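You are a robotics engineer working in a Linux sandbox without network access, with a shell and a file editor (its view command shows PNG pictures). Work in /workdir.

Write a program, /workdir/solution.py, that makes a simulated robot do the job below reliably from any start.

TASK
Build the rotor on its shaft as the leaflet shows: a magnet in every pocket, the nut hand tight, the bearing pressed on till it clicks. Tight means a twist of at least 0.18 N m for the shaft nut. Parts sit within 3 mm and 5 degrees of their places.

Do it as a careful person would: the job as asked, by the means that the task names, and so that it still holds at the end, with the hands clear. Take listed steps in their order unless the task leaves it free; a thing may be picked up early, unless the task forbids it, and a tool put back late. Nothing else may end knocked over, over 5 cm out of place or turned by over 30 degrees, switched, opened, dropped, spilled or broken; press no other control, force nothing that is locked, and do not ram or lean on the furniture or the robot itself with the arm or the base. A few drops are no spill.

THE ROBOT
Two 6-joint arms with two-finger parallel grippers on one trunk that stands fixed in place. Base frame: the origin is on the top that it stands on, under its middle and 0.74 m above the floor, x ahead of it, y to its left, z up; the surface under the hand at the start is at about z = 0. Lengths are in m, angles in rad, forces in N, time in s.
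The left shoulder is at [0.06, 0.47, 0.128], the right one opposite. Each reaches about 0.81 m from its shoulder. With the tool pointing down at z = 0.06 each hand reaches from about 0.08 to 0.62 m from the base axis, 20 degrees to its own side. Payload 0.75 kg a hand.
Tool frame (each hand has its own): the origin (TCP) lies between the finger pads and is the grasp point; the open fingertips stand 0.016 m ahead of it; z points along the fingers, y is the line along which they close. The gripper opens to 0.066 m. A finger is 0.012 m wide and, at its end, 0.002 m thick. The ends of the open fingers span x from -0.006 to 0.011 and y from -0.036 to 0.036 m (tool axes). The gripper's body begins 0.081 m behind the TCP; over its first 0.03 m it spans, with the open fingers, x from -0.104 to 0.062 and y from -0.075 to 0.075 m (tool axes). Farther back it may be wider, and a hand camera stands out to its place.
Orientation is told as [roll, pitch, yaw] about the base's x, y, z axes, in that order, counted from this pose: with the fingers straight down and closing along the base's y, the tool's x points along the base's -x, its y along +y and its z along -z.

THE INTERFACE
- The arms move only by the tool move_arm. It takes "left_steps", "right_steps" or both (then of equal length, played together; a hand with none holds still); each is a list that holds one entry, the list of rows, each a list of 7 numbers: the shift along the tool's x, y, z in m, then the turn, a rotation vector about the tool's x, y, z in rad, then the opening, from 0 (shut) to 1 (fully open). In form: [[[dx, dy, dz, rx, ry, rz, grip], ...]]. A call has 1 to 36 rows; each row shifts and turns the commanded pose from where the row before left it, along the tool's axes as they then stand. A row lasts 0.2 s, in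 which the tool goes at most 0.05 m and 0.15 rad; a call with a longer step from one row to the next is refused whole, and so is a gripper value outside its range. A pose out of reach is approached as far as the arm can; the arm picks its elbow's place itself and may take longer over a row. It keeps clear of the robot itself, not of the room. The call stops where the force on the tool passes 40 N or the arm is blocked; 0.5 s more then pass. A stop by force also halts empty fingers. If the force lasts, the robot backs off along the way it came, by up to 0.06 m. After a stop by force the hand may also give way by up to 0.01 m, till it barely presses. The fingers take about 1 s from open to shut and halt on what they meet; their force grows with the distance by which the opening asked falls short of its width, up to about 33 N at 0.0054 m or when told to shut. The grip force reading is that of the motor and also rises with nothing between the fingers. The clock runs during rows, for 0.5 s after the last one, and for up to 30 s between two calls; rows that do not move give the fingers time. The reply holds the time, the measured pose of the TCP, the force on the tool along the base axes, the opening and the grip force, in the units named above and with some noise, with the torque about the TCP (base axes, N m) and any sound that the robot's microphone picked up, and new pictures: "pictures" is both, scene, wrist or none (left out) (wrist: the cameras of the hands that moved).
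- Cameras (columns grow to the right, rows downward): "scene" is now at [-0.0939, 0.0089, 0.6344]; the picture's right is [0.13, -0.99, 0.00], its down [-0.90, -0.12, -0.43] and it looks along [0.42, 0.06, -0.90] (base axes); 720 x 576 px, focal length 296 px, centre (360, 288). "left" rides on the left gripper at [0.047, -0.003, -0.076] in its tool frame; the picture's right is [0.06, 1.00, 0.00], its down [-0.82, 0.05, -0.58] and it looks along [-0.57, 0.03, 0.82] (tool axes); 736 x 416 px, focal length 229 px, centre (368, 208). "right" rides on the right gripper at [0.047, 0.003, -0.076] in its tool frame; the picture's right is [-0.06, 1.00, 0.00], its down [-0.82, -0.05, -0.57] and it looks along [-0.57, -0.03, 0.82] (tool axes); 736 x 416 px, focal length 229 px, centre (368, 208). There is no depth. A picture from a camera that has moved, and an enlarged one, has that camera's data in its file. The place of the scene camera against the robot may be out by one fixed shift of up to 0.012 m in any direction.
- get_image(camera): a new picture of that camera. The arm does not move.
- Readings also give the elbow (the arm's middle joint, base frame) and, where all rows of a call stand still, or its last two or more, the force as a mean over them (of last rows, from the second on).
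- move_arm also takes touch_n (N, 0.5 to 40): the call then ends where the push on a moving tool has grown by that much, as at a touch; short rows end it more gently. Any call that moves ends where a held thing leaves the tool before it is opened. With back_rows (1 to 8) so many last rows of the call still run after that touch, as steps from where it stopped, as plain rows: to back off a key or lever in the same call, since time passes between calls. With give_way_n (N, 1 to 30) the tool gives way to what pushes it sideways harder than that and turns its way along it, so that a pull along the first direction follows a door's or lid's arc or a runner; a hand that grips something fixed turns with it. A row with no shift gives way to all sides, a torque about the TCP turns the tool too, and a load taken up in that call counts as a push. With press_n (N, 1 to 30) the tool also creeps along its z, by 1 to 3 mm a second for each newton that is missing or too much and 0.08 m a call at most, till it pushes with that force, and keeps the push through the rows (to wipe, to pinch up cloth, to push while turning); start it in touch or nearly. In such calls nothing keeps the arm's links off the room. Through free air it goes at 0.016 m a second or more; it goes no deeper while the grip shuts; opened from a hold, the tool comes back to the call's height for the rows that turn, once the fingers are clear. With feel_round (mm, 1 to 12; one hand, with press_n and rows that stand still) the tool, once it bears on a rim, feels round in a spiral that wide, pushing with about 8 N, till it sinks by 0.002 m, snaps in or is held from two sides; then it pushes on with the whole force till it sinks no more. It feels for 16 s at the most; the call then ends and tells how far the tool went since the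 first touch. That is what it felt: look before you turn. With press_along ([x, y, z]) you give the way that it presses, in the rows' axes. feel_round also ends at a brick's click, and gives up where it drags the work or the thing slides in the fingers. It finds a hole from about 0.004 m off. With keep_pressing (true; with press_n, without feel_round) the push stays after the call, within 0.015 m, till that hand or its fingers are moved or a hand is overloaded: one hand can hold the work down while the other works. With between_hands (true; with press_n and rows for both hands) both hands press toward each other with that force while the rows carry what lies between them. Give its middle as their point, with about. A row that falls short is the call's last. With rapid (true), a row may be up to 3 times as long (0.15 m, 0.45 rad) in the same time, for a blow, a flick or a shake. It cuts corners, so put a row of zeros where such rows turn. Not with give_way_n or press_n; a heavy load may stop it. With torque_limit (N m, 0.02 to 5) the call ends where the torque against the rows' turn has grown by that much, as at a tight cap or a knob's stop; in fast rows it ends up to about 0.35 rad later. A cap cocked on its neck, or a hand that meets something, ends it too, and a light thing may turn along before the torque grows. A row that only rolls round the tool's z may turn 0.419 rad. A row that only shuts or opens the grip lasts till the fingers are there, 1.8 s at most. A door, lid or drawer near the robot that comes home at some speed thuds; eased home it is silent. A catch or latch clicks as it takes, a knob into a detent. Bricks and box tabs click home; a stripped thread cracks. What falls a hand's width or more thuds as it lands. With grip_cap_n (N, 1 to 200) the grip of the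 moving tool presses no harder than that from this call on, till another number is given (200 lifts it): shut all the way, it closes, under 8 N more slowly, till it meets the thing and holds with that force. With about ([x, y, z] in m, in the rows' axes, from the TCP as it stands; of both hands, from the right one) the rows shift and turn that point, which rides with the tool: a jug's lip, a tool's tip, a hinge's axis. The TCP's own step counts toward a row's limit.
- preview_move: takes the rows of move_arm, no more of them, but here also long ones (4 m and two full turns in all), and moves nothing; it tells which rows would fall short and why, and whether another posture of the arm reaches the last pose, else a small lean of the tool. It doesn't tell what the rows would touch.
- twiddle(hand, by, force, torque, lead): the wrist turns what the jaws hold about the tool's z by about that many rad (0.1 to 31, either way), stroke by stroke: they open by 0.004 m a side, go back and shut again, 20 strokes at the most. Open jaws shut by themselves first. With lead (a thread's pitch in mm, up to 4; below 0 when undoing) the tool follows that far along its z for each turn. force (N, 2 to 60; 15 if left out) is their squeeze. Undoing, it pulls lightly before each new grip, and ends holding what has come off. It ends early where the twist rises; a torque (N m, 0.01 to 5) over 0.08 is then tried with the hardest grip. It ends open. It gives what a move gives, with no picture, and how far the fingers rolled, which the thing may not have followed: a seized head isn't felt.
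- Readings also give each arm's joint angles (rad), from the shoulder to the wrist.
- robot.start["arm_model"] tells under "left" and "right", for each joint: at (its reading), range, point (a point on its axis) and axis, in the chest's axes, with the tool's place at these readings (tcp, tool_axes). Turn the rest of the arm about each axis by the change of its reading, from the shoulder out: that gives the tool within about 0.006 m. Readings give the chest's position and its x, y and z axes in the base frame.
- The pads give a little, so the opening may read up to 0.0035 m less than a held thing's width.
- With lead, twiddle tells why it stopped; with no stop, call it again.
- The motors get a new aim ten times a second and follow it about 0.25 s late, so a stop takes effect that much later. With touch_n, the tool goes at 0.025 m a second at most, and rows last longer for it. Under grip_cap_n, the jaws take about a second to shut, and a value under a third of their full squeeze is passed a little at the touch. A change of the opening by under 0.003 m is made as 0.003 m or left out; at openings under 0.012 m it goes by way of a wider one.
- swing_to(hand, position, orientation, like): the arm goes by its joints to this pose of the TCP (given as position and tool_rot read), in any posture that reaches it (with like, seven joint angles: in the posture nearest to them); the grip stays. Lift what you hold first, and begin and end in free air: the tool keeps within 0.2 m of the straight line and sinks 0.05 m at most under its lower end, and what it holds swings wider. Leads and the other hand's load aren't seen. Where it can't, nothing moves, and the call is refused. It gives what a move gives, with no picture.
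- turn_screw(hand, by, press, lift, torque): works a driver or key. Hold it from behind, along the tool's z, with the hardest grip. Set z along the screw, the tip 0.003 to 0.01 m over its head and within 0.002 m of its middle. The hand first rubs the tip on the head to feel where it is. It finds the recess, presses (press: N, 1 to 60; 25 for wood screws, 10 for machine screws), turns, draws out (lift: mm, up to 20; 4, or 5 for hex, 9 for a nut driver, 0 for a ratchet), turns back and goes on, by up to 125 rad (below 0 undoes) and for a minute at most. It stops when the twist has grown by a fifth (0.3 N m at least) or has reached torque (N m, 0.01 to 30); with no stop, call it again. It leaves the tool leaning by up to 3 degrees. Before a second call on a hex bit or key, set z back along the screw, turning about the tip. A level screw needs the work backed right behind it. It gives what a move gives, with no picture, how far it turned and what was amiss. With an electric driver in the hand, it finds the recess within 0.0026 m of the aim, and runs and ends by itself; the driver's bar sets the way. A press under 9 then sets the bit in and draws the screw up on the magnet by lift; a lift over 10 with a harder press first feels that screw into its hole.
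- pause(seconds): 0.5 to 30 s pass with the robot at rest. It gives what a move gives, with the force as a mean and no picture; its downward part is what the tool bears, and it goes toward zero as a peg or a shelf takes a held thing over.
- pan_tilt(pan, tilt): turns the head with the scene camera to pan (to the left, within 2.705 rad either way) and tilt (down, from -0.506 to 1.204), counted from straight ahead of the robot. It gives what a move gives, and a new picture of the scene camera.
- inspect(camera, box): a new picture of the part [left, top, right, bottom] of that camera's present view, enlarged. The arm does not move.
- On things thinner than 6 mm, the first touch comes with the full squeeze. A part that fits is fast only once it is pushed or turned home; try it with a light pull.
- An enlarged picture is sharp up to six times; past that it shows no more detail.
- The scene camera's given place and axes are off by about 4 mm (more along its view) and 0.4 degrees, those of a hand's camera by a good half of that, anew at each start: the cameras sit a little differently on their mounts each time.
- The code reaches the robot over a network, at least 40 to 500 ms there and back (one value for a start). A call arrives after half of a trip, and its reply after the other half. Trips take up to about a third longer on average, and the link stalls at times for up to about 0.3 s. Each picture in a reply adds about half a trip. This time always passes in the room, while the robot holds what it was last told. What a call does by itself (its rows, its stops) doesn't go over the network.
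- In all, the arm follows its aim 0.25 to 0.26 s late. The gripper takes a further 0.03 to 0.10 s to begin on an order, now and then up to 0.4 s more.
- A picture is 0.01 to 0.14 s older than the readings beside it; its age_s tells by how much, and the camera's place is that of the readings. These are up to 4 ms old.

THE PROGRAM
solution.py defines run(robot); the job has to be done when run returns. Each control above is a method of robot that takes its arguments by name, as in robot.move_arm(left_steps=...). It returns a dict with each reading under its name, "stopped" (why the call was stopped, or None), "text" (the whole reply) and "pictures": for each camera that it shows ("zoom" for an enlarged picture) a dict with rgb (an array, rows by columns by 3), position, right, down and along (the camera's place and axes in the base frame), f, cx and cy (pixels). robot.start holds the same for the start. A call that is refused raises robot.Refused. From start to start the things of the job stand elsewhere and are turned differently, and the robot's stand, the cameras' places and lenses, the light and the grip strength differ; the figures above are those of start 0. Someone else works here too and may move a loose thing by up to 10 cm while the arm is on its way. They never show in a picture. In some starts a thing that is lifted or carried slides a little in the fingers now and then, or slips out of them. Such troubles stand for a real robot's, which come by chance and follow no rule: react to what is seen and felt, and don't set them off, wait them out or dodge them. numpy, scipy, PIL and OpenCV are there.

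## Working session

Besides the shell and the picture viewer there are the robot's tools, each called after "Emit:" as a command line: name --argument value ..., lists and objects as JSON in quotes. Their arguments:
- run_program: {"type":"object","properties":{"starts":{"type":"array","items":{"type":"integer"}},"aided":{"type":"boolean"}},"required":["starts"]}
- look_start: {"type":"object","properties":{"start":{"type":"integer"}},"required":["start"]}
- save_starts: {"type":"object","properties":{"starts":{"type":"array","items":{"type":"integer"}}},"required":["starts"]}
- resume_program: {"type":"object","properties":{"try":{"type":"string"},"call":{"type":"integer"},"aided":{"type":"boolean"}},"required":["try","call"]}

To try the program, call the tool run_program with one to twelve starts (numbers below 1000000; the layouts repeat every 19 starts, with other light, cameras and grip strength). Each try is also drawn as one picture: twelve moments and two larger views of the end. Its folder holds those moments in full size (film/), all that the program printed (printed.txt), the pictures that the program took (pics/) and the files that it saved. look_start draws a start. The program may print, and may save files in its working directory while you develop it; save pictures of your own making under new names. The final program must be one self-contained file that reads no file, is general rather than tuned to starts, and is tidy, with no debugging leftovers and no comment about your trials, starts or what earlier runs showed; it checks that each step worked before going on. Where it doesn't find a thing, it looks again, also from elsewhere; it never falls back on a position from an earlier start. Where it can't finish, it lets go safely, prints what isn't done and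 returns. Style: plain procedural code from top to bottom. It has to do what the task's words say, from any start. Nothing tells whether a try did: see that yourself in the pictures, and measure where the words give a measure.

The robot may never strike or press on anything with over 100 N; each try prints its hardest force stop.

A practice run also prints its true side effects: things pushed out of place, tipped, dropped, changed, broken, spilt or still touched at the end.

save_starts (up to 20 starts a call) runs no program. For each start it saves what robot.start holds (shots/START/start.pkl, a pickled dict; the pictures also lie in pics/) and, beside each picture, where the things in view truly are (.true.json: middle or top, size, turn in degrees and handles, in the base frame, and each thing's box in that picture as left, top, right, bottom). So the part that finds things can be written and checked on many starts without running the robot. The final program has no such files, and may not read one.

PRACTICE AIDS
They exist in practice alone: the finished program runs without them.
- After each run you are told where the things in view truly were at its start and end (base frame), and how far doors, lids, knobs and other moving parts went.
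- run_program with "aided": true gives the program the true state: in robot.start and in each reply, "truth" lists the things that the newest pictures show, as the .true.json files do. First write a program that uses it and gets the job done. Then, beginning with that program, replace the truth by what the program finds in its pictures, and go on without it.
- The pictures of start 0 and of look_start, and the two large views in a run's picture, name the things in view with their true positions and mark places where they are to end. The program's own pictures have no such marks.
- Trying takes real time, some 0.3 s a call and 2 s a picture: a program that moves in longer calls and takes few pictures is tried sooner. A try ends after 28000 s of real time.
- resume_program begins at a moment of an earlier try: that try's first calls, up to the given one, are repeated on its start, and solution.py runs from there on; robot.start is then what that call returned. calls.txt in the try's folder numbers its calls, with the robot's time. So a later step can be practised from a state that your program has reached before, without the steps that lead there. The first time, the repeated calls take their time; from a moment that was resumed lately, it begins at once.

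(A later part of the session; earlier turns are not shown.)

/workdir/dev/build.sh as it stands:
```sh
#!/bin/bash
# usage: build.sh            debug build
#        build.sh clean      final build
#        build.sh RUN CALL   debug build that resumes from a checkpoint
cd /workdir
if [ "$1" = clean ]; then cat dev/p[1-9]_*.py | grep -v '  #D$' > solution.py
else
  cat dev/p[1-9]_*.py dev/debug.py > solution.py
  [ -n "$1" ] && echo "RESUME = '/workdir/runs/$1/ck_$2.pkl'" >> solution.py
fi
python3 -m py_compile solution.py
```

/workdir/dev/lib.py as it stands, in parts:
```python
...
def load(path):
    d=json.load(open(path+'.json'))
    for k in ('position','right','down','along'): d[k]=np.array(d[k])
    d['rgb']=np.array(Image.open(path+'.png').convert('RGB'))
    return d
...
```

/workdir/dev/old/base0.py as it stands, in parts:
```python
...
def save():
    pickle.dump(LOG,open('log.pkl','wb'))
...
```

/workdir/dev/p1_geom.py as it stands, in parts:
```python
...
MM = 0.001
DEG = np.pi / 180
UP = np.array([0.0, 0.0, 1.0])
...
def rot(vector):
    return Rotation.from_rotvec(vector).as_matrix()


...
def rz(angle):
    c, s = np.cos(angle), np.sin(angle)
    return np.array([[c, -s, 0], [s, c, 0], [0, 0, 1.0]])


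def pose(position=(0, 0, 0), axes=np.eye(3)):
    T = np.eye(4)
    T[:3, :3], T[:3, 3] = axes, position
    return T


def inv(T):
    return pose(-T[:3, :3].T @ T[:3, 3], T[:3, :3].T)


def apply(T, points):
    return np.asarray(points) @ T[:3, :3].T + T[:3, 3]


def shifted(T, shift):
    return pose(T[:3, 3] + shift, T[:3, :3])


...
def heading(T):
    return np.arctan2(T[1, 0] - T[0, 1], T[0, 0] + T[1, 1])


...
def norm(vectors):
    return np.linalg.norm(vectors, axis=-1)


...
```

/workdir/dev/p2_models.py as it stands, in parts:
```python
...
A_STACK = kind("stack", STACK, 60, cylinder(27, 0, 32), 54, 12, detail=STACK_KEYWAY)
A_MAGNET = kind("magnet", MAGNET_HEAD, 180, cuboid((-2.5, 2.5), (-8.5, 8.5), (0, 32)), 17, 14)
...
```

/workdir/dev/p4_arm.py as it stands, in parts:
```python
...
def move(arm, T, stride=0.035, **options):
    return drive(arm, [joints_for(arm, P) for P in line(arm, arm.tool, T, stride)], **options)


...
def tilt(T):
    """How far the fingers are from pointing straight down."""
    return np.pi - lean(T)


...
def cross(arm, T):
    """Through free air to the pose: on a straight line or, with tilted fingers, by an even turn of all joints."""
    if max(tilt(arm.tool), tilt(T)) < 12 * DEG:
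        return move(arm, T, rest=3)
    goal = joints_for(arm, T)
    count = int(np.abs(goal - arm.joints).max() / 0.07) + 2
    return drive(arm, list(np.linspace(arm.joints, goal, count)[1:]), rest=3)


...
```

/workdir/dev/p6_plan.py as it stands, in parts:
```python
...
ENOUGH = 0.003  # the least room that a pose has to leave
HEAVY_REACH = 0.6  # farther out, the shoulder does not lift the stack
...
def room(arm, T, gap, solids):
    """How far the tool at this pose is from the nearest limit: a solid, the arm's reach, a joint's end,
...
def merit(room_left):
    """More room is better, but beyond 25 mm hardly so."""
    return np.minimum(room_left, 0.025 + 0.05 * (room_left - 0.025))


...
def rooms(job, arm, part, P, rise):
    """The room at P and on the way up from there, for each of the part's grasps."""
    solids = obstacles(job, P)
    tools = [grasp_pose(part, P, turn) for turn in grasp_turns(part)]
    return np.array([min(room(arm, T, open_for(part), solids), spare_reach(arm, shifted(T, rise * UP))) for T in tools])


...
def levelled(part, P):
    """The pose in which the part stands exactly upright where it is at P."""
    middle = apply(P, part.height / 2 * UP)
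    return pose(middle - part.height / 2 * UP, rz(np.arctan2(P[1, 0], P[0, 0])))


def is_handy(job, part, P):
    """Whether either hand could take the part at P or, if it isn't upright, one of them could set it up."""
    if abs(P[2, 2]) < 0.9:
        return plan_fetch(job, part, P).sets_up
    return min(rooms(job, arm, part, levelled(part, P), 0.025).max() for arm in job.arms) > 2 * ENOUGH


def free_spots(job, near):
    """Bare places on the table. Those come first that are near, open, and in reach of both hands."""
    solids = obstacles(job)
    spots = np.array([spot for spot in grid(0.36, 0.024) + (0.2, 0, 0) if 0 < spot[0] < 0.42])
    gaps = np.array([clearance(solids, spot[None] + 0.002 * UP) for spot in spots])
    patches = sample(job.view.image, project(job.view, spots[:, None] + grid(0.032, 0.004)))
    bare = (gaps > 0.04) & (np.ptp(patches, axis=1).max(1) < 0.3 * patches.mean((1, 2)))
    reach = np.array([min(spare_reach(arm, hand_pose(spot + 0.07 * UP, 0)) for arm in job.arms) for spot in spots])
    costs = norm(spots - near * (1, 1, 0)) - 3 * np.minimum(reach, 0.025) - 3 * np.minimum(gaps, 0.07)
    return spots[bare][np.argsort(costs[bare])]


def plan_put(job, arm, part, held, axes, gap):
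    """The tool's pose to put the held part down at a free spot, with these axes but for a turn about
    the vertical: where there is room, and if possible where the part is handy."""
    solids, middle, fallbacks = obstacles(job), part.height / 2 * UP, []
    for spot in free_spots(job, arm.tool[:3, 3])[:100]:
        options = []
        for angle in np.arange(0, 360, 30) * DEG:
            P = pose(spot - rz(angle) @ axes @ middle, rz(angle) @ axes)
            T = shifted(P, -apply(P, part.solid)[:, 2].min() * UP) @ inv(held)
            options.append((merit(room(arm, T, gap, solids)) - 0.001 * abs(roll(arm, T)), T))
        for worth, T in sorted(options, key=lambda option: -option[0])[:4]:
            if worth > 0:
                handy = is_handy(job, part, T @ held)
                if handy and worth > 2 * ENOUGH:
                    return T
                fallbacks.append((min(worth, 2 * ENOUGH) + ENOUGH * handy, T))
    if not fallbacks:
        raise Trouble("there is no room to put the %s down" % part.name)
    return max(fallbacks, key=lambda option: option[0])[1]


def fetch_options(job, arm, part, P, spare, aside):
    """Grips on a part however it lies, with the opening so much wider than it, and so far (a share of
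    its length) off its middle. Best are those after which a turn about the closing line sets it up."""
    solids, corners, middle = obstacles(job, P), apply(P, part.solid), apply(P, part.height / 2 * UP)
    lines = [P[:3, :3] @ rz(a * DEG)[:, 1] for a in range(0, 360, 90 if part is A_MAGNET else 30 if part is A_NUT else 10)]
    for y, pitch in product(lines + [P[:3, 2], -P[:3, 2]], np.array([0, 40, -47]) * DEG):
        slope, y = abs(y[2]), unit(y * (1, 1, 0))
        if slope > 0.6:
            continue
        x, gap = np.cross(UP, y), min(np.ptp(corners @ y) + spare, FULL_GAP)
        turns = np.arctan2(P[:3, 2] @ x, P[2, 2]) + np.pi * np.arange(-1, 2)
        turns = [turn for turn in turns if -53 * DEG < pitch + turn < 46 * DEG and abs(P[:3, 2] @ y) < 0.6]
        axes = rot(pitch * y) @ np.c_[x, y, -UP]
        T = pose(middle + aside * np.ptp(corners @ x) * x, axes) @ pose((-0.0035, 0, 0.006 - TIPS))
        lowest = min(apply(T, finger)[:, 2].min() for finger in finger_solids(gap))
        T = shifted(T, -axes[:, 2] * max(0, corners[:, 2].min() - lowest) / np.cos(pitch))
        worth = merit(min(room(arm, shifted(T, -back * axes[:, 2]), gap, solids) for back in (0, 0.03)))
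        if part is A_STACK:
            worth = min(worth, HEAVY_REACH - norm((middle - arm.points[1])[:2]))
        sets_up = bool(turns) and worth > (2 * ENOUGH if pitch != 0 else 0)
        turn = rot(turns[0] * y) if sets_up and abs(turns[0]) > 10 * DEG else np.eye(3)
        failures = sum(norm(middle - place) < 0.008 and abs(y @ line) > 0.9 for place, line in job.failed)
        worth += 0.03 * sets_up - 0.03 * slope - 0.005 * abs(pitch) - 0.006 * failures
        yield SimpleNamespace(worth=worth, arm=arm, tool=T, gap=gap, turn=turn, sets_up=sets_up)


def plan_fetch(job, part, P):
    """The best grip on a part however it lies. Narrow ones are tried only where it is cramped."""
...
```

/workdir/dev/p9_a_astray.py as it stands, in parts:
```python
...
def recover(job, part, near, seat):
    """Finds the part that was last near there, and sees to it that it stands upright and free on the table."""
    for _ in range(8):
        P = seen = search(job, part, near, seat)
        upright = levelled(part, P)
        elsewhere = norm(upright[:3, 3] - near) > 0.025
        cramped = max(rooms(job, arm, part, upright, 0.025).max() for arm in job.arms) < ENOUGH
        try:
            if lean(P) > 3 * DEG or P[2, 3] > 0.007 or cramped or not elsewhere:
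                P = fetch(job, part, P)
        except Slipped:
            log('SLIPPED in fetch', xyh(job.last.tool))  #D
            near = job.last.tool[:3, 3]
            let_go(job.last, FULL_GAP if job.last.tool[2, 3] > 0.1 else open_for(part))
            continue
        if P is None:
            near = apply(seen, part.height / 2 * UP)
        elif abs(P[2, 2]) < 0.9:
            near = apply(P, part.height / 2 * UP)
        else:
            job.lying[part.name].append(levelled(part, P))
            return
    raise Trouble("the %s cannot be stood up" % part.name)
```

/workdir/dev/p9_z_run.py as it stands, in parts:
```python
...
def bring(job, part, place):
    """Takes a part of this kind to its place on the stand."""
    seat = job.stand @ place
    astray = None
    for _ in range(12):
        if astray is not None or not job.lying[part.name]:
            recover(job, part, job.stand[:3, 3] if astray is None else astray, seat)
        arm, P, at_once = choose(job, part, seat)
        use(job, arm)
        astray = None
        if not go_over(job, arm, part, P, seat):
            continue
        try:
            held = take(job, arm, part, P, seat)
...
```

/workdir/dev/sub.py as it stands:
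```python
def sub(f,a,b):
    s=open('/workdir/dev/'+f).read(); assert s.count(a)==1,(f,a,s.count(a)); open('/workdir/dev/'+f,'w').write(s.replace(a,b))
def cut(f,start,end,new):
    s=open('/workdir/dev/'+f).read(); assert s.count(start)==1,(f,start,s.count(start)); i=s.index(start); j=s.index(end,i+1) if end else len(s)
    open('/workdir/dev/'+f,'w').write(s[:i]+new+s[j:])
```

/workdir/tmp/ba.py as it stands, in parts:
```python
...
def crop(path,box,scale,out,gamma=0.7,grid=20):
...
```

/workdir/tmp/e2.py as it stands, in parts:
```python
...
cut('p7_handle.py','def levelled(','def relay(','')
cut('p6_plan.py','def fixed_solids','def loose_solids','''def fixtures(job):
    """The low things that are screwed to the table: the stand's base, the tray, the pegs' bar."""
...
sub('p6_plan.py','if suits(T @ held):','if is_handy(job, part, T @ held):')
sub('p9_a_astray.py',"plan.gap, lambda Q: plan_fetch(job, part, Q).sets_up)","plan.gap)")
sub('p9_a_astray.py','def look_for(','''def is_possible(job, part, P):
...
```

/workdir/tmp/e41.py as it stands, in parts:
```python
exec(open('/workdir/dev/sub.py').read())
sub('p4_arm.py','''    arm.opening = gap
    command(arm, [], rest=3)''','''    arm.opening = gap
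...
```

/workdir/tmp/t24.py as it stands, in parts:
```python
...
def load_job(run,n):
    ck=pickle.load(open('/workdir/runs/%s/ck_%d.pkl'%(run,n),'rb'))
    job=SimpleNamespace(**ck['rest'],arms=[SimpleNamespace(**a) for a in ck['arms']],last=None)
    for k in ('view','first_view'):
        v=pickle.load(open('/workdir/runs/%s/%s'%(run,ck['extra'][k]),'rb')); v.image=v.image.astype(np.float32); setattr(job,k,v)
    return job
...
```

```bash
cd /workdir; grep -h -B3 -A3 '40 N\|force on' runs/040_start96/log.txt runs/040_start110/log.txt | cut -c1-220
```

```text
[497   749s]    glide z 123.6 [ 0.3 -0.2  0.7  0.2  0.1 -0.1] F [0.03, 0.29, 1.01] gap 23.2
[498   750s]    glide z 117.5 [ 0.4  0.2 -0.5  0.   0.  -0.1] F [0.51, -2.16, 0.58] gap 23.2
[498   750s]    over z 117.5 [ 0.4  0.2 -0.5  0.   0.  -0.1] F [0.51, -2.16, 0.58] gap 23.2
[499   752s]    >> move_arm ['stopped in row 4 (left hand): the force on the tool passed its limit at 40 N (the readings are from after the stop); the commanded pose is now the measured one']
[499   752s]    lower 96.5 z 113.9 [-0.7  0.1  0.4  0.   0.  -0.2] F [-7.73, 12.45, 7.16] gap 23.2
[499   752s] reached 96.9
[503   756s] on shaft nut 0.75 0.80 [243.4   9.4  96.5 179.8   0. ] TRUE [250   0 102] -1.0
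--
[466   690s]    glide z 120.1 [-0.5 -1.  -4.3 -0.4  0.2 -0.1] F [-0.17, 0.16, 0.85] gap 23.1
[467   692s]    glide z 119.9 [-0.6  0.7  0.3  0.   0.2 -0.1] F [-0.01, 0.96, 0.01] gap 23.1
[468   693s]    over z 119.9 [ 0.3  0.3  0.3 -0.  -0.  -0. ] F [-0.25, -1.02, -0.63] gap 23.1
[469   694s]    >> move_arm ['stopped in row 3 (right hand): the force on the tool passed its limit at 40 N (the readings are from after the stop); the commanded pose is now the measured one']
[469   694s]    lower 96.5 z 117.6 [-0.2  1.2  2.5  0.2 -0.   0.2] F [0.5, 0.7, -0.1] gap 23.1
[470   696s]    lower 96.0 z 116.4 [-0.   0.6  1.8  0.3  0.4 -0.1] F [0.87, 2.34, 4.93] gap 23.1
[470   696s] reached 97.8
```

View /workdir/runs/040_start112/film.png

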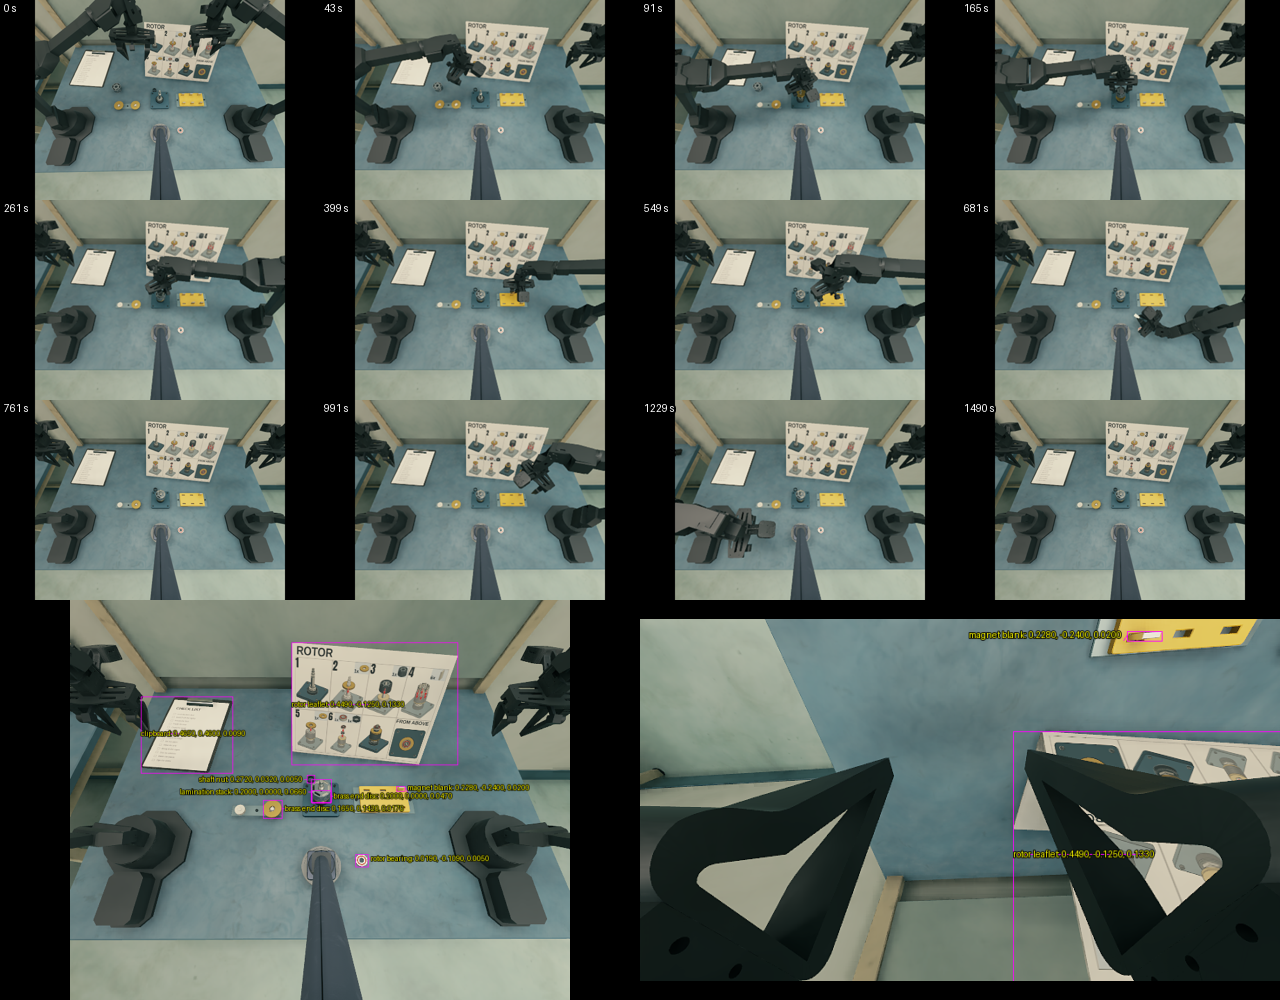

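```bash
cd /workdir; cat > tmp/t31.py <<'E'
import pickle,sys,numpy as np
m=pickle.load(open('runs/040_start112/meta.pkl','rb'))
seen=set()
for k in sorted(k for k in m if isinstance(k,int) and k>425):
    for t in m[k]['truth'] or []:
        if 'magnet' in t['name']:
            key=tuple(np.round(t['centre'],3))
            if key not in seen: seen.add(key); print(k,t)
E
python3 tmp/t31.py; ls runs/040_start112/*.jpg; sed -n '/^\[428/,/^\[442/p' runs/040_start112/log.txt | cut -c1-200
```

```text
436 {'name': 'magnet blank', 'centre': [0.02, 0.009, 0.003], 'size': [0.017, 0.005, 0.032], 'yaw': 29.0, 'tilt': 90, 'foot_top_z': [0.0, 0.005]}
436 {'name': 'magnet blank', 'centre': [0.2, -0.021, 0.066], 'size': [0.017, 0.005, 0.032], 'yaw': -1.0, 'tilt': 0, 'foot_top_z': [0.05, 0.082]}
436 {'name': 'magnet blank', 'centre': [0.219, 0.01, 0.066], 'size': [0.017, 0.005, 0.032], 'yaw': -61.0, 'tilt': 0, 'foot_top_z': [0.05, 0.082]}
436 {'name': 'magnet blank', 'centre': [0.228, -0.24, 0.02], 'size': [0.017, 0.005, 0.032], 'yaw': -90.0, 'tilt': 0, 'foot_top_z': [0.004, 0.036]}
466 {'name': 'magnet blank', 'centre': [0.182, -0.01, 0.066], 'size': [0.017, 0.005, 0.032], 'yaw': -61.0, 'tilt': 0, 'foot_top_z': [0.05, 0.082]}
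471 {'name': 'magnet blank', 'centre': [0.218, -0.011, 0.066], 'size': [0.017, 0.005, 0.032], 'yaw': 59.0, 'tilt': 0, 'foot_top_z': [0.05, 0.082]}
runs/040_start112/scene_010.jpg
runs/040_start112/scene_302.jpg
runs/040_start112/scene_442.jpg
[428   741s] put at [  68.7 -107.6   33.1   45.8  128.2] [ 80.  -96.   32.   49.8 179.9]
[430   748s]    >> move_arm ['heard: thud', 'stopped in row 16 (right hand): the held thing left the tool; the commanded pose is now the measured one']
[430   748s] SLIPPED in fetch [  70.5 -111.   207.9  -80.5  137. ]
[442   760s] new things [[176.0, -189.0, 0.0], [185.0, -35.0, 0.0], [175.0, -239.0, 0.0], [179.0, 27.0, 0.0], [145.0, 222.0, 0.0], [256.0, 258.0, 0.0]] near [  70.46 -111.01  207.93] []
```

```bash
cd /workdir; python3 -c "
from PIL import Image
im=Image.open('runs/040_start112/scene_442.jpg'); print(im.size)
a=im.crop((900,950,1350,1300)).resize((900,700),Image.LANCZOS); a.save('tmp/c1.png')"
```

```text
(2160, 1728)
```

View /workdir/tmp/c1.png

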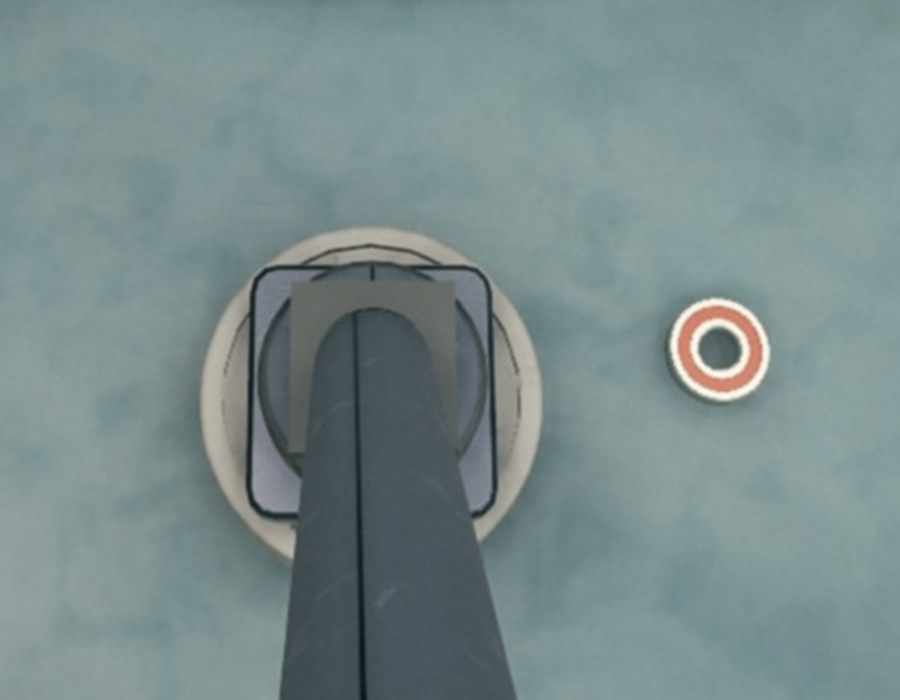

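```bash
cd /workdir; for s in 107 116; do echo == $s; grep -E 'DROPPED|RECOVERED|fetch|put at|SLIPPED|FAILED|look_for|>>|TROUBLE|RESYNC' runs/040_start$s/log.txt | cut -c1-200; done; echo; grep -h RESYNC runs/040_start11[0-4]/log.txt | cut -c1-150
```

```text
== 107
[323   488s]    >> move_arm ['heard: thud', 'stopped in row 6 (right hand): the held thing left the tool; the commanded pose is now the measured one']
[323   488s] SLIPPED [103.4 -88.1 171.6 154.5 179.4]
[344   514s] look_for magnet [103.36 -88.07   0.  ] 0.025 0.27 [  96.4 -110.6    7.1 -157.7   80.2] [  81. -112.   10.] TRUE [ 104 -175   23] 174.0 tilt 90
[354   534s] look_for magnet [  95.52 -137.71    0.  ] 0.025 0.27 [ 136.  -115.    23.   -87.1   90.2] [ 120. -115.   23.] TRUE [ 104 -175   23] 174.0 tilt 90
[364   556s] look_for magnet [ 93.35 -24.08   0.  ] 0.025 0.20 [ 63.8 -48.1  -1.   54.2   8.3] [ 66. -49.  15.] TRUE [ 82 -10  66] -60.0
[374   577s] look_for magnet [ 113.86 -175.58    0.  ] 0.025 0.87 [ 106.6 -189.1   22.2  168.5   91.6] [ 110. -173.   22.] TRUE [ 104 -175   23] 174.0 tilt 90
[374   577s] fetch right 0.015 [ 110.3 -170.    32.     0.   180. ] 17.1 False [  0.    0.    0.  169.2  88.4]
[393   610s] put at [ 218.4  -98.    16.3 -145.3  179.8] [ 208.9 -101.2    8.5  -70.8   88.4]
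[414   660s] look_for magnet [224.05 -96.46   0.  ] 0.025 0.87 [ 207.5 -102.6    7.6  109.8   90. ] [223. -97.   8.] TRUE [218 -99   9] -163.0 tilt 90
[414   660s] fetch right 0.026 [219.3 -98.4  17.9   0.  180. ] 17.0 False [  0.    0.    0.  109.8  90. ]
[434   701s] put at [219.2 -73.7  16.6 135.3 179.9] [208.9 -77.4   8.5 109.8  90. ]
[456   744s] look_for magnet [223.84 -71.21   0.  ] 0.025 0.86 [209.1 -76.6   7.8 109.8  89.9] [224. -71.   8.] TRUE [219 -73   9] -175.0 tilt 90
[456   744s] fetch right 0.025 [220.9 -72.4  18.1   0.  180. ] 17.0 False [  0.    0.    0.  109.8  89.9]
[475   783s] put at [220.3 -73.3  17.3  21.1 179.8] [208.9 -77.4   8.5 109.8  89.9]
[498   828s] look_for magnet [224.08 -70.19   0.  ] 0.025 0.85 [209.7 -75.9   7.5 109.7  90. ] [225. -70.   8.] TRUE [220 -72   9] -117.0 tilt 90
[498   828s] fetch right 0.025 [221.5 -71.6  17.8   0.  180. ] 17.0 False [  0.    0.    0.  109.7  90. ]
[519   870s] put at [220.  -73.4  15.7 -48.6 179.7] [208.9 -77.4   8.5 109.7  90. ]
[542   914s] look_for magnet [224.94 -69.61   0.  ] 0.025 0.87 [209.9 -75.7   7.3 110.   89.9] [225. -70.   7.] TRUE [220 -72   9] -174.0 tilt 90
[542   914s] fetch right 0.025 [221.7 -71.4  17.7   0.  180. ] 17.0 False [  0.    0.    0.  110.   89.9]
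[562   955s] put at [220.1 -73.4  17.2 -14.3 179.8] [209.  -77.5   8.5 110.   89.9]
[563   958s]    >> move_arm ['heard: thud', 'stopped in row 7 (right hand): the held thing left the tool; the commanded pose is now the measured one']
[563   958s] SLIPPED in fetch [220.8 -73.1 164.1 -46.2 179.5]
[585   989s] look_for magnet [220.81 -73.05   0.  ] 0.025 0.84 [209.6 -78.    6.9 109.3  89.8] [225. -73.   7.] TRUE [219 -74   9] -82.0 tilt 90
[585   989s] fetch right 0.025 [221.3 -73.9  17.3   0.  180. ] 17.0 False [  0.    0.    0.  109.3  89.8]
[603  1027s] put at [221.1  50.5  20.4 -99.4 179.8] [211.9  58.4   8.5  49.3  89.8]
[627  1077s] look_for magnet [224.28  49.26   0.  ] 0.025 0.84 [ 239.    37.7    6.4 -129.7   89.6] [227.  48.   7.] TRUE [222  46   9] -12.0 tilt 90
[627  1077s] fetch left 0.037 [222.9  51.5  16.1 -40.5 133. ] 17.2 True [   0.     0.     0.  -129.7    0. ]
[647  1119s] put at [217.1  78.   19.2 139.6 137.4] [224.   72.    0.   50.3   0. ]
[736  1281s]    >> move_arm ["left hand out of reach, approached as far as the arm can: row 19 (row 19: the arm would meet the robot's body; short by 0.003 m and 0.105 rad)"]
[759  1322s] put at [223.8  48.1  18.  -13.7 179.7] [224.  48.   0.  90.   0.]
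[774  1350s] RESYNC left [-19. -16.  -3.  21.  -1.  -9.] [ True False False False False False]
[889  1618s]    >> move_arm ['stopped in row 15 (left hand): the torque grew by the amount asked; the commanded pose is now the measured one']
[906  1648s] RESYNC left [ 28.  28. -35. -21.  -3. -22.] [ True False False False False False]
[949  1709s]    >> move_arm ['heard: snap']
== 116
[ 90   132s]    >> move_arm ['stopped in row 6 (left hand): the held thing left the tool; the commanded pose is now the measured one']
[ 90   132s] SLIPPED [261.9 260.4 139.7 -56.9 179.6]
[112   158s] look_for stack [276.29 315.24  -0.  ] 0.025 0.89 [276.1 316.7   2.2   0.    0.4] [276. 317.  18.] TRUE [265 317  16] 136.0
[283   404s]    >> move_arm ['stopped in row 7 (left hand): the held thing left the tool; the commanded pose is now the measured one']
[283   404s] SLIPPED [178.2 -56.  174.9  37.8 179.8]
[287   416s] RESYNC left [ 23.  -0. -18. -22.  10. -31.] [ True False False False False  True]
[304   433s] look_for magnet [178.15 -56.04   0.  ] 0.025 0.79 [ 184.1  -65.2   10.3 -179.9    0.7] [184. -65.  26.] TRUE [173 -65  30] -90.0
[304   433s] fetch left 0.055 [184.1 -68.9  36.6   0.  180. ] 17.0 True [   0.     0.     0.  -179.9    0.7]
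[323   468s] put at [ 268.5  -50.    20.5 -105.3  179.9] [272.2 -47.9   0.1 120.1   0.7]
[392   579s] put at [ 269.2  -46.5   30.9 -137.1  179.7] [272. -48.   0. 150.   0.]
[406   618s] RESYNC left [ -2. -36.  79.   0. -40.   5.] [False False  True False  True False]
[444   671s] RESYNC left [-31. -14. -27.  11.  18.  25.] [ True False False False False False]
[458   689s] put at [267.9 -45.9  30.6 136.6 180. ] [272. -48.   0. 150.   0.]
[473   728s] RESYNC left [ 26. -29. -20.  -2.  19.   6.] [ True False False False False False]
[546   832s] RESYNC left [-30. -15. -30.   9.  17.  28.] [ True False False False False False]
[564   858s] put at [271.5 -47.9  18.  142.8 179.8] [272. -48.   0.  90.   0.]
[566   862s]    >> move_arm ['heard: thud', 'stopped in row 7 (right hand): the held thing left the tool; the commanded pose is now the measured one']
[566   862s] SLIPPED [ 227.5  -88.1  169.9 -109.   179.5]
[587   889s] look_for nut [ 225.15 -144.66   -0.  ] 0.025 0.85 [ 225.6 -144.5    0.2  -13.5    1.6] [ 225. -145.    5.] TRUE [ 217 -142    5] -13.0 tilt 180
[604   912s] put at [ 272.4  -48.4   17.2 -137.9  179.8] [272. -48.   0. 150.   0.]
[619   953s] RESYNC left [ 25. -28. -18.  -5.  12.   7.] [ True False False False False False]
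[734  1220s]    >> move_arm ['stopped in row 21 (left hand): the torque grew by the amount asked; the commanded pose is now the measured one']
[768  1280s] look_for bearing [263.48  35.84  -0.  ] 0.025 0.09 [283.   60.9  30.2   9.9  90.4] [288.  62.  30.] TRUE [299  84   5] -23.0
[787  1306s] look_for bearing [307.58  81.47  -0.  ] 0.025 0.90 [309.7  84.3   0.4   0.    0.8] [310.  84.   5.] TRUE [299  84   5] -23.0
[787  1306s] fetch left 0.045 [304.5  78.1  17.8  50.  133. ] 44.0 True [0.  0.  0.  0.  0.8]
[807  1340s] put at [289.   15.9  19.4  49.1 133.1] [295.9  24.    0.2   0.    0.8]
[869  1445s]    >> move_arm ['heard: snap']
[876  1456s] RESYNC left [ 21.  20. -26. -15.   1. -10.] [ True False False False False False]

[  1     4s] RESYNC left [ 25.  -1.  -3. -19.  -2. -24.] [ True False False False False False]
[ 23    37s] RESYNC left [-27.  19. -32.   1.  21.   5.] [ True False False False False False]
[122   198s] RESYNC left [ 26.  -2.  -9. -17.  14. -32.] [ True False False False False  True]
[624  1019s] RESYNC right [ 23. -26.   7. -19.  19.  39.] [ True False False False False  True]
[  1     4s] RESYNC left [ 21.  -7.   4. -16.  -4. -22.] [ True False False False False False]
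[ 23    47s] RESYNC left [-29.  23. -20.   7.   4.   9.] [ True False False False False False]
[136   262s] RESYNC left [ 36.   4. -25. -20.  10. -24.] [ True False False False False False]
[389   721s] RESYNC left [-25.  16. -17.   0.   4.  -0.] [ True False False False False False]
[493   827s] RESYNC right [ 12. -22.  13. -14.  10.  38.] [False False False False False  True]
[520   923s] RESYNC right [22.  6. -1.  3.  1. 36.] [ True False False False False  True]
[574   999s] RESYNC right [ 24.  -9.   7. -17.  -3.  31.] [ True False False False False  True]
```

```bash
cd /workdir; cat tmp/t24.py | head -40; ls runs/040_start107/*.pkl; grep '=====' runs/040_start107/log.txt | head -12
```

```text
import pickle,glob
src=''.join(open(f).read() for f in sorted(glob.glob('/workdir/dev/p[1-9]_*.py')))
exec('\n'.join(l for l in src.split('\n') if not l.endswith('  #D')))
np.set_printoptions(precision=3,suppress=True,linewidth=200)
def load_job(run,n):
    ck=pickle.load(open('/workdir/runs/%s/ck_%d.pkl'%(run,n),'rb'))
    job=SimpleNamespace(**ck['rest'],arms=[SimpleNamespace(**a) for a in ck['arms']],last=None)
    for k in ('view','first_view'):
        v=pickle.load(open('/workdir/runs/%s/%s'%(run,ck['extra'][k]),'rb')); v.image=v.image.astype(np.float32); setattr(job,k,v)
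    return job
if __name__=='__main__':
    job=load_job('030_start17',385)
    P=pose((0.3195,-0.0237,0),rz(-144*DEG)); job.lying['nut']=[P]
    seat=job.stand@pose(THREAD_START*UP)
    for arm in job.arms:
        print(arm.name,rooms(job,arm,A_NUT,P,0.025),rooms(job,arm,A_NUT,seat,SHAFT_TIP+0.006-seat[2,3]),best_turn(job,arm,A_NUT,P,seat))
    print([ (s.min(0),s.max(0)) for s in job.sheets], job.lying)
runs/040_start107/ck_124.pkl
runs/040_start107/ck_157.pkl
runs/040_start107/ck_201.pkl
runs/040_start107/ck_232.pkl
runs/040_start107/ck_263.pkl
runs/040_start107/ck_30.pkl
runs/040_start107/ck_304.pkl
runs/040_start107/ck_695.pkl
runs/040_start107/ck_734.pkl
runs/040_start107/ck_80.pkl
runs/040_start107/ck_806.pkl
runs/040_start107/ck_904.pkl
runs/040_start107/ck_936.pkl
runs/040_start107/meta.pkl
runs/040_start107/view_10.pkl
runs/040_start107/view_576.pkl
[ 30    46s] ===== first disc checkpoint 30
[ 80   133s] ===== stack checkpoint 80
[124   200s] ===== magnet 1 checkpoint 124
[157   252s] ===== magnet 2 checkpoint 157
[201   320s] ===== magnet 3 checkpoint 201
[232   362s] ===== magnet 4 checkpoint 232
[263   402s] ===== magnet 5 checkpoint 263
[304   462s] ===== magnet 6 checkpoint 304
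[695  1218s] ===== second disc checkpoint 695
[734  1275s] ===== nut checkpoint 734
[806  1396s] ===== tightening the nut checkpoint 806
[904  1640s] ===== bearing checkpoint 904
```

```bash
cd /workdir; cat > tmp/t32.py <<'E'
__name__='x'
exec(open('/workdir/tmp/t24.py').read())
job=load_job('040_start107',304); job.lying['magnet']=[]
def mk(p,h,lean):
    # magnet on its narrow edge, axis heading
    return pose(np.array(p)*MM, rz(h*DEG)@rot((np.pi/2,0,0)))
import time
for h in (109.8,):
  for p in ((208.9,-77.4,8.5),(209.1,-76.6,7.8),(209.1,-76.6,7.0),(209.9,-75.7,7.3)):
    P=mk(p,h,90); print(p,apply(P,(0,0,.016))/MM, heading(P)/DEG)
    for arm in job.arms:
        o=sorted(fetch_options(job,arm,A_MAGNET,P,0.012,0),key=lambda o:-o.worth)
        print('  ',arm.name,[(round(x.worth,4),x.sets_up,round(tilt(x.tool)/DEG),round(x.gap/MM)) for x in o[:6]])
E
python3 tmp/t32.py
```

```text
(208.9, -77.4, 8.5) [223.954 -71.98    8.5  ] 109.8
   left [(np.float64(0.0195), False, 0, 17), (np.float64(0.0147), False, 0, 44), (np.float64(-0.0041), np.False_, 40, 17), (np.float64(-0.0045), False, 0, 44), (np.float64(-0.0115), False, 0, 17), (np.float64(-0.012), np.False_, 47, 17)]
   right [(np.float64(0.033), np.True_, 40, 17), (np.float64(0.032), np.True_, 47, 17), (np.float64(0.0253), False, 0, 17), (np.float64(0.0164), False, 0, 44), (np.float64(0.0147), False, 0, 44), (np.float64(-0.0114), False, 40, 44)]
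(209.1, -76.6, 7.8) [224.154 -71.18    7.8  ] 109.8
   left [(np.float64(0.0203), False, 0, 17), (np.float64(0.0142), False, 0, 44), (np.float64(-0.0033), np.False_, 40, 17), (np.float64(-0.0046), False, 0, 44), (np.float64(-0.0103), np.False_, 47, 17), (np.float64(-0.0119), False, 0, 17)]
   right [(np.float64(0.0253), False, 0, 17), (np.float64(0.016), False, 0, 44), (np.float64(0.0142), False, 0, 44), (np.float64(0.0022), np.False_, 40, 17), (np.float64(0.0013), np.False_, 47, 17), (np.float64(-0.0119), False, 40, 44)]
(209.1, -76.6, 7.0) [224.154 -71.18    7.   ] 109.8
   left [(np.float64(0.0205), False, 0, 17), (np.float64(0.014), False, 0, 44), (np.float64(-0.0032), np.False_, 40, 17), (np.float64(-0.0046), False, 0, 44), (np.float64(-0.0103), np.False_, 47, 17), (np.float64(-0.0121), False, 0, 17)]
   right [(np.float64(0.0253), False, 0, 17), (np.float64(0.0158), False, 0, 44), (np.float64(0.014), False, 0, 44), (np.float64(0.0015), np.False_, 40, 17), (np.float64(0.0005), np.False_, 47, 17), (np.float64(-0.0121), False, 40, 44)]
(209.9, -75.7, 7.3) [224.954 -70.28    7.3  ] 109.8
   left [(np.float64(0.021), False, 0, 17), (np.float64(0.0133), False, 0, 44), (np.float64(-0.0024), np.False_, 40, 17), (np.float64(-0.0048), False, 0, 44), (np.float64(-0.0088), np.False_, 47, 17), (np.float64(-0.0129), False, 0, 17)]
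   right [(np.float64(0.0253), False, 0, 17), (np.float64(0.015), False, 0, 44), (np.float64(0.0133), False, 0, 44), (np.float64(0.0017), np.False_, 40, 17), (np.float64(0.0008), np.False_, 47, 17), (np.float64(-0.0128), False, 40, 44)]
```

```bash
cd /workdir; cat > tmp/e42.py <<'E'
exec(open('/workdir/dev/sub.py').read())
sub('p4_arm.py','''        return move(arm, T, rest=3)
''','''        return move(arm, T)
''')
sub('p4_arm.py','''count)[1:]), rest=3)''','''count)[1:]))''')
cut('p6_plan.py','def is_handy(','def free_spots(','''def room_to_go_on(job, part, P):
    """The room that either hand has to take the part at P or, if it isn't upright, that one has to spare in setting it up."""
    if abs(P[2, 2]) < 0.9:
        plan = plan_fetch(job, part, P)
        return plan.room - 2 * ENOUGH if plan.sets_up else -2 * ENOUGH
    return min(rooms(job, arm, part, levelled(part, P), 0.025).max() for arm in job.arms)


''')
sub('p6_plan.py','''where there is room, and if possible where the part is handy."""''','''where there is room, and if possible also for the next grip."""''')
sub('p6_plan.py','''                handy = is_handy(job, part, T @ held)
                if handy and worth > 2 * ENOUGH:
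                    return T
                fallbacks.append((min(worth, 2 * ENOUGH) + ENOUGH * handy, T))''','''                later = room_to_go_on(job, part, T @ held)
                if min(worth, later) > 2 * ENOUGH:
                    return T
                fallbacks.append((min(worth, 2 * ENOUGH) + np.clip(later, -2 * ENOUGH, 2 * ENOUGH) / 4, T))''')
sub('p6_plan.py','''        worth = merit(min(room(arm, shifted(T, -back * axes[:, 2]), gap, solids) for back in (0, 0.03)))
        if part is A_STACK:
            worth = min(worth, HEAVY_REACH - norm((middle - arm.points[1])[:2]))
        sets_up = bool(turns) and worth > (2 * ENOUGH if pitch != 0 else 0)
''','''        room_left = min(room(arm, shifted(T, -back * axes[:, 2]), gap, solids) for back in (0, 0.03))
        if part is A_STACK:
            room_left = min(room_left, HEAVY_REACH - norm((middle - arm.points[1])[:2]))
        sets_up = bool(turns) and room_left > (2 * ENOUGH if pitch != 0 else 0)
''')
sub('p6_plan.py','''        worth += 0.03 * sets_up - 0.03 * slope - 0.005 * abs(pitch) - 0.006 * failures
        yield SimpleNamespace(worth=worth, arm=arm,''','''        worth = merit(room_left) + 0.03 * sets_up - 0.03 * slope - 0.005 * abs(pitch) - 0.006 * failures
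        yield SimpleNamespace(worth=worth, room=room_left, arm=arm,''')
sub('p9_a_astray.py','''    for _ in range(8):
        P = seen''','''    for _ in range(12):
        P = seen''')
E
python3 tmp/e42.py; grep -n is_handy dev/*.py
cat > tmp/t33.py <<'E'
__name__='x'
exec(open('/workdir/tmp/t24.py').read())
import time,os,sys
rng=np.random.default_rng(0)
orig=room_to_go_on; cnt=[0]
def room_to_go_on(*a):
    cnt[0]+=1; return orig(*a)
for d in sorted(glob.glob('/workdir/runs/040_*'))[:12]:
    run=os.path.basename(d); cks=sorted(int(f.split('_')[-1][:-4]) for f in glob.glob(d+'/ck_*.pkl'))
    job=load_job(run,cks[4]); out=[]
    for part,R in ((A_MAGNET,rot((np.pi/2,0,0))),(A_MAGNET,rot((0,np.pi/2,0))),(A_STACK,rot((0,np.pi/2,0)))):
        spot=job.tray[:3,3]+(0.1,0,0)
        axes=rz(rng.uniform(0,6.28))@R
        P=pose(spot-axes@(part.height/2*UP),axes); P=shifted(P,-apply(P,part.solid)[:,2].min()*UP)
        arm=job.arms[1]
        o=max((o for o in fetch_options(job,arm,part,P,0.012,0) if tilt(o.tool)<0.1),key=lambda o:o.worth)
        arm.tool=o.tool; held=inv(o.tool)@P; cnt[0]=0; t=time.process_time()
        try: T=plan_put(job,arm,part,held,axes,o.gap)
        except Trouble as e: out.append(str(e)); continue
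        out.append('%s n=%d %.0fs later %.4f at %s'%(part.name,cnt[0],time.process_time()-t,orig(job,part,T@held),(T[:2,3]/MM).round()))
    print(run,out,flush=True)
E
timeout 570 python3 tmp/t33.py
```

```text
040_start106 ['magnet n=10 3s later 0.0089 at [127. -69.]', 'magnet n=5 2s later 0.0117 at [392.  -3.]', 'stack n=4 4s later 0.0234 at [371.   1.]']
040_start107 ['magnet n=47 20s later 0.0063 at [ 200. -117.]', 'magnet n=46 19s later 0.0089 at [ 197. -121.]', 'stack n=6 6s later 0.0124 at [221. -74.]']
040_start108 ['magnet n=1 0s later 0.0067 at [247. -45.]', 'magnet n=6 2s later 0.0119 at [247. -69.]', 'stack n=9 9s later 0.0212 at [227. -71.]']
040_start109 ['magnet n=20 13s later 0.0140 at [  82. -123.]', 'magnet n=3 2s later 0.0132 at [ 83. -98.]', 'stack n=5 6s later 0.0144 at [ 82. -99.]']
040_start110 ['magnet n=3 1s later 0.0073 at [131. -22.]', 'magnet n=50 14s later 0.0132 at [106. -51.]', 'stack n=24 24s later 0.0081 at [125.  26.]']
040_start111 ['magnet n=34 11s later 0.0084 at [269.  26.]', 'magnet n=7 2s later 0.0062 at [273. -21.]', 'stack n=1 1s later 0.0118 at [273. -45.]']
040_start112 ['magnet n=15 10s later 0.0121 at [ 82. -93.]', 'magnet n=27 13s later 0.0116 at [ 269. -120.]', 'stack n=13 15s later 0.0147 at [ 83. -97.]']
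040_start113 ['magnet n=5 2s later 0.0099 at [273. -21.]', 'magnet n=19 5s later 0.0112 at [251. -50.]', 'stack n=10 10s later 0.0078 at [269. -72.]']
040_start114 ['magnet n=10 3s later 0.0140 at [107. -94.]', 'magnet n=9 3s later 0.0132 at [106. -93.]', 'stack n=2 2s later 0.0173 at [126. -69.]']
040_start115 ['magnet n=7 2s later 0.0072 at [149. -73.]', 'magnet n=8 2s later 0.0136 at [150. -69.]', 'stack n=19 20s later 0.0162 at [149. -49.]']
040_start116 ['magnet n=8 3s later 0.0107 at [270. -69.]', 'magnet n=9 3s later 0.0060 at [249. -45.]', 'stack n=4 4s later 0.0190 at [273. -45.]']
040_start96 ['magnet n=35 17s later 0.0105 at [130. -93.]', 'magnet n=32 13s later 0.0080 at [129.  27.]', 'stack n=6 7s later 0.0107 at [127. -69.]']
```

```bash
cd /workdir; dev/build.sh clean; wc solution.py; awk '{ if (length($0)>130) c++; if (length($0)>120) d++ } END {print c, d}' solution.py; python3 - <<'E'
import ast,re
src=open('/workdir/solution.py').read(); t=ast.parse(src)
names=[n.name for n in t.body if isinstance(n,(ast.FunctionDef,ast.ClassDef))]+[x.id for n in t.body if isinstance(n,ast.Assign) for x in n.targets if isinstance(x,ast.Name)]
for n in names:
    if len(re.findall(r'\b'+n+r'\b',src))<2: print('unused',n)
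import collections
print([n for n,c in collections.Counter(names).items() if c>1])
for f in ast.walk(t):
    if isinstance(f,ast.FunctionDef):
        used={n.id for n in ast.walk(f) if isinstance(n,ast.Name) and isinstance(n.ctx,ast.Load)}
        st={n.id for n in ast.walk(f) if isinstance(n,ast.Name) and isinstance(n.ctx,ast.Store)}|{a.arg for a in f.args.args}
        u=st-used-{'_'}
        if u: print(f.name,'unused locals',u)
        sh=st&set(names)
        if sh: print(f.name,'shadows',sh)
E
grep -n 'log(\|state(\|DBG\|truth\|print' solution.py; awk 'length($0)>132 {print FILENAME": "FNR": "length($0)}' solution.py | wc -l
```

```text
 1872 12181 88314 solution.py
16 40
unused run
[]
grid shadows {'line'}
nearest_edges shadows {'merit'}
merits_of unused locals {'merit'}
merits_of shadows {'merit'}
line shadows {'tilt'}
sight_stand shadows {'tilt'}
fetch_options shadows {'line'}
wiggle shadows {'twist'}
slide_on unused locals {'job'}
396:    return np.exp(np.average(np.log(good + 0.02), weights=1 / alike.sum(1))) * min(1, 1.5 * seen.mean())
1870:        print("Not done:", ", ".join(step[0] for step in job.steps), "-", str(trouble) or "a part has slipped")
14
```

```bash
cd /workdir; for f in dev/p[1-9]_*.py; do awk -v f=$(basename $f) 'length($0)>120 && $0 !~ /  #D$/ {print f":"FNR":"$0}' $f; done
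```

```text
p2_models.py:92:                       for edges in (chain(DISC_NOTCH, z, 0.5, seen, -YELLOW), ring(8.33, z, 30, seen, -YELLOW, arc=(25, 335)))])
p2_models.py:93:DISC_KEYWAY = np.vstack([DISC_HOLE[DISC_HOLE[:, 0] > 8 * MM], chain([(8.3, -2.95), (11.3, -2.95), (11.3, 2.95), (8.3, 2.95)], 5.6, 0.7)])
p2_models.py:97:STACK = np.vstack([ring(27, 32, 48), ring(27, 0, 36, "near"), STACK_POCKETS, ring(8.18, 32, 20, "top", DARK, arc=(25, 335))])
p2_models.py:111:    *(segment((2.5, y, 0), (2.5, y, 32), 14, (1, 0, 0)) for y in np.linspace(-6.8, 6.8, 7)), segment((0, 8.5, 0), (0, 8.5, 32), 28, (0, 1, 0)),
p2_models.py:121:        corners = [(14.53, y + side * 14.6, -13.7), (8.48, y + side * 1.25, 16.3), (8.48, y, 16.3), (-1.42, y, 16.3), (-8.17, y, -23.7)]
p3_vision.py:90:    offset, contrast = nearest_edges(view, pixels, normals, colours, max(reach / pixel, 1.8), np.clip(0.5 * MM / pixel, 1, 4))
p3_vision.py:217:    return max((fit(view, T, edges, doubt, (1.3, 0.9, 0.6, 0.5, 0.4)) for T in starts), key=lambda T: closeness(view, T, edges))
p4_arm.py:23:    arm = SimpleNamespace(robot=robot, name=name, side=1 if name == "left" else -1, axes=unit(axes), points=points + chest,
p4_arm.py:25:                          lag=np.array([-FRICTION, FRICTION]), aim=read_pose(robot.start, name), opening=FULL_GAP, barred=[])
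p4_arm.py:115:    return [pose(A[:3, 3] + s * shift, rz(s * turn) @ rot(s * tilt) @ A[:3, :3]) for s in np.arange(1, count + 1) / count]
p4_arm.py:126:    arm.lag += np.clip(goal - arm.joints, -0.03, 0.03) * np.where(np.array([[-1], [1]]) == sense, 0.8, 0.3 * np.abs(sense))
p4_arm.py:185:        if arm.reply["stopped"] or short > 0.002 and upward_force(arm) > 12 or short > 0.005 and (upward_force(arm) > 7 or not done):
p5_look.py:8:    tile, pixels = size // 3, project(make_view(whole, camera), CELLS[:, None] + grid(CELL / 2, CELL / 2)).reshape(-1, 2)
p5_look.py:15:            rgb[3 * corner[1]:3 * (corner + tile)[1], 3 * corner[0]:3 * (corner + tile)[0]] = cv2.resize(zoom["rgb"], tuple(3 * tile))
p5_look.py:65:        picture = arm.robot.inspect(camera=arm.name, box=[*map(int, middle - half), *map(int, middle + half)])["pictures"]["zoom"]
p5_look.py:109:        return np.r_[np.ravel(np.array(rows) / np.repeat([0.4 * MM, 0.2 * DEG], 3)), x[:6] / (3 * DEG), x[6:] / (8 * MM, 8 * MM, 2 * MM)]
p5_look.py:120:    for distance, height, aside in [(0.06, 0.2, 0), (0.1, 0.17, 40), (0.11, 0.16, -20), (0.17, 0.11, 10), (0.09, 0.19, 20), (0.14, 0.14, -10)]:
p5_look.py:147:                seen.append(np.median(sample(view.image, stripe[None])) / np.percentile(sample(view.image, np.array([stripe, middle])), 90))
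p6_plan.py:29:        solids += [np.vstack([PEG_FOOT @ rz(np.arctan2(y, x)).T + peg for peg in job.pegs]), screw + np.mean(job.pegs, 0)]
p6_plan.py:64:        spare_turn = min(*(joints - arm.limits[:, 0]), *(arm.limits[:, 1] - joints), joints[4] - 0.3, 1.9 - abs(joints[3]))
p6_plan.py:65:    from_base = norm(((body if tilt(T) > 12 * DEG else apply(T, CROSSBAR)) - arm.shift - arm.points[0])[:, :2]).min() - 0.097
p6_plan.py:67:    return min(clearance(solids, body), body[:, 2].min(), from_base, 3 * clearance(solids, fingers), spare_reach(arm, T),
p6_plan.py:125:    """The room that either hand has to take the part at P or, if it isn't upright, that one has to spare in setting it up."""
p6_plan.py:169:    lines = [P[:3, :3] @ rz(a * DEG)[:, 1] for a in range(0, 360, 90 if part is A_MAGNET else 30 if part is A_NUT else 10)]
p7_handle.py:11:    return fit(view, options[np.argmax(scores)], np.vstack([part.outline, part.detail]), (1, 1, 1, 0.3, 0.3, 5), (0.8, 0.6, 0.5, 0.4))
p7_handle.py:47:        T = closest_fit(view, turned(held, range(-9, 10, 3)), edges, cuboid(np.arange(-5, 6), [0], slides), (1, 0.5, 1.5, 1, 3, 3))
p8_mount.py:9:        path.append(joints_for(arm, nudged(T, np.array([r * np.cos(a), r * np.sin(a), 0, 0, 0, twist * np.sin(5 * np.pi * s)]))))
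p8_mount.py:86:    view = hand_view(arm, job.stand[:3, 3] + (low + high + part.height) / 2 * UP, part.radius + 0.008 + (high - low) / 4)
p8_mount.py:100:    inside, around = (np.median(sample(view.image, project(view, apply(pocket, cuboid(xs, np.arange(-6, 7), [32])))[None]))
p8_mount.py:194:    arm = max(job.arms, key=lambda arm: np.ptp(roll_range(job, arm)) + 50 * min(spare_reach(arm, over_shaft(job, 0.1)), 0.06) + (arm is job.last))
p8_mount.py:226:    arm, T = max(options, key=lambda pair: merit(room(*pair, 0.044, solids)) + 0.01 * (pair[0] is job.last) - 0.002 * abs(roll(*pair) - pair[0].joints[5]))
p9_a_astray.py:20:    first, now = (sample(view.image, project(view, points).reshape(side, side, 2)) for view in (job.first_view, job.view))
p9_a_astray.py:46:    """Poses that differ by a turn about the vertical, with the part's middle over the centre and its lowest point as high."""
p9_a_astray.py:48:    poses = [pose(axes=rz(a * DEG) @ rot((0, leaning * DEG, 0)) @ rz(spin * DEG)) @ pose(-part.height / 2 * UP) for a in turns]
p9_a_astray.py:75:    slopes = np.hypot(*(norm(sample(view.image, pixels + step) - sample(view.image, pixels - step)) for step in np.eye(2)))
p9_a_astray.py:96:    solids = [ConvexHull(solid - 0.05 * UP * (solid[:, 2:] == 0)).equations for solid in fixtures(job) + job.built + loose_solids(job)]
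p9_a_astray.py:110:            results.append(((sum(shares) + min(shares)) / 3 * trust * plausibility(job, part, P) * (1 if lies_flat(P) else 0.82), P))
p9_a_astray.py:137:        return sorted((place * (1, 1, 0) for place in places if 0.14 < min(norm(place - arm.points[0]) for arm in job.arms) < 0.66),
p9_z_run.py:5:WANTED = [(A_STAND, 1, 0), (A_TRAY, 1, 0), (A_DISC, 2, PEG), (A_STACK, 1, 0), (A_BEARING, 1, 0), (A_NUT, 1, 0)]  # how many, how high
p9_z_run.py:75:         *(("magnet %d" % (k + 1), bring, A_MAGNET, pose(STACK_FOOT * UP) @ pocket) for k, pocket in enumerate(POCKETS)),
```

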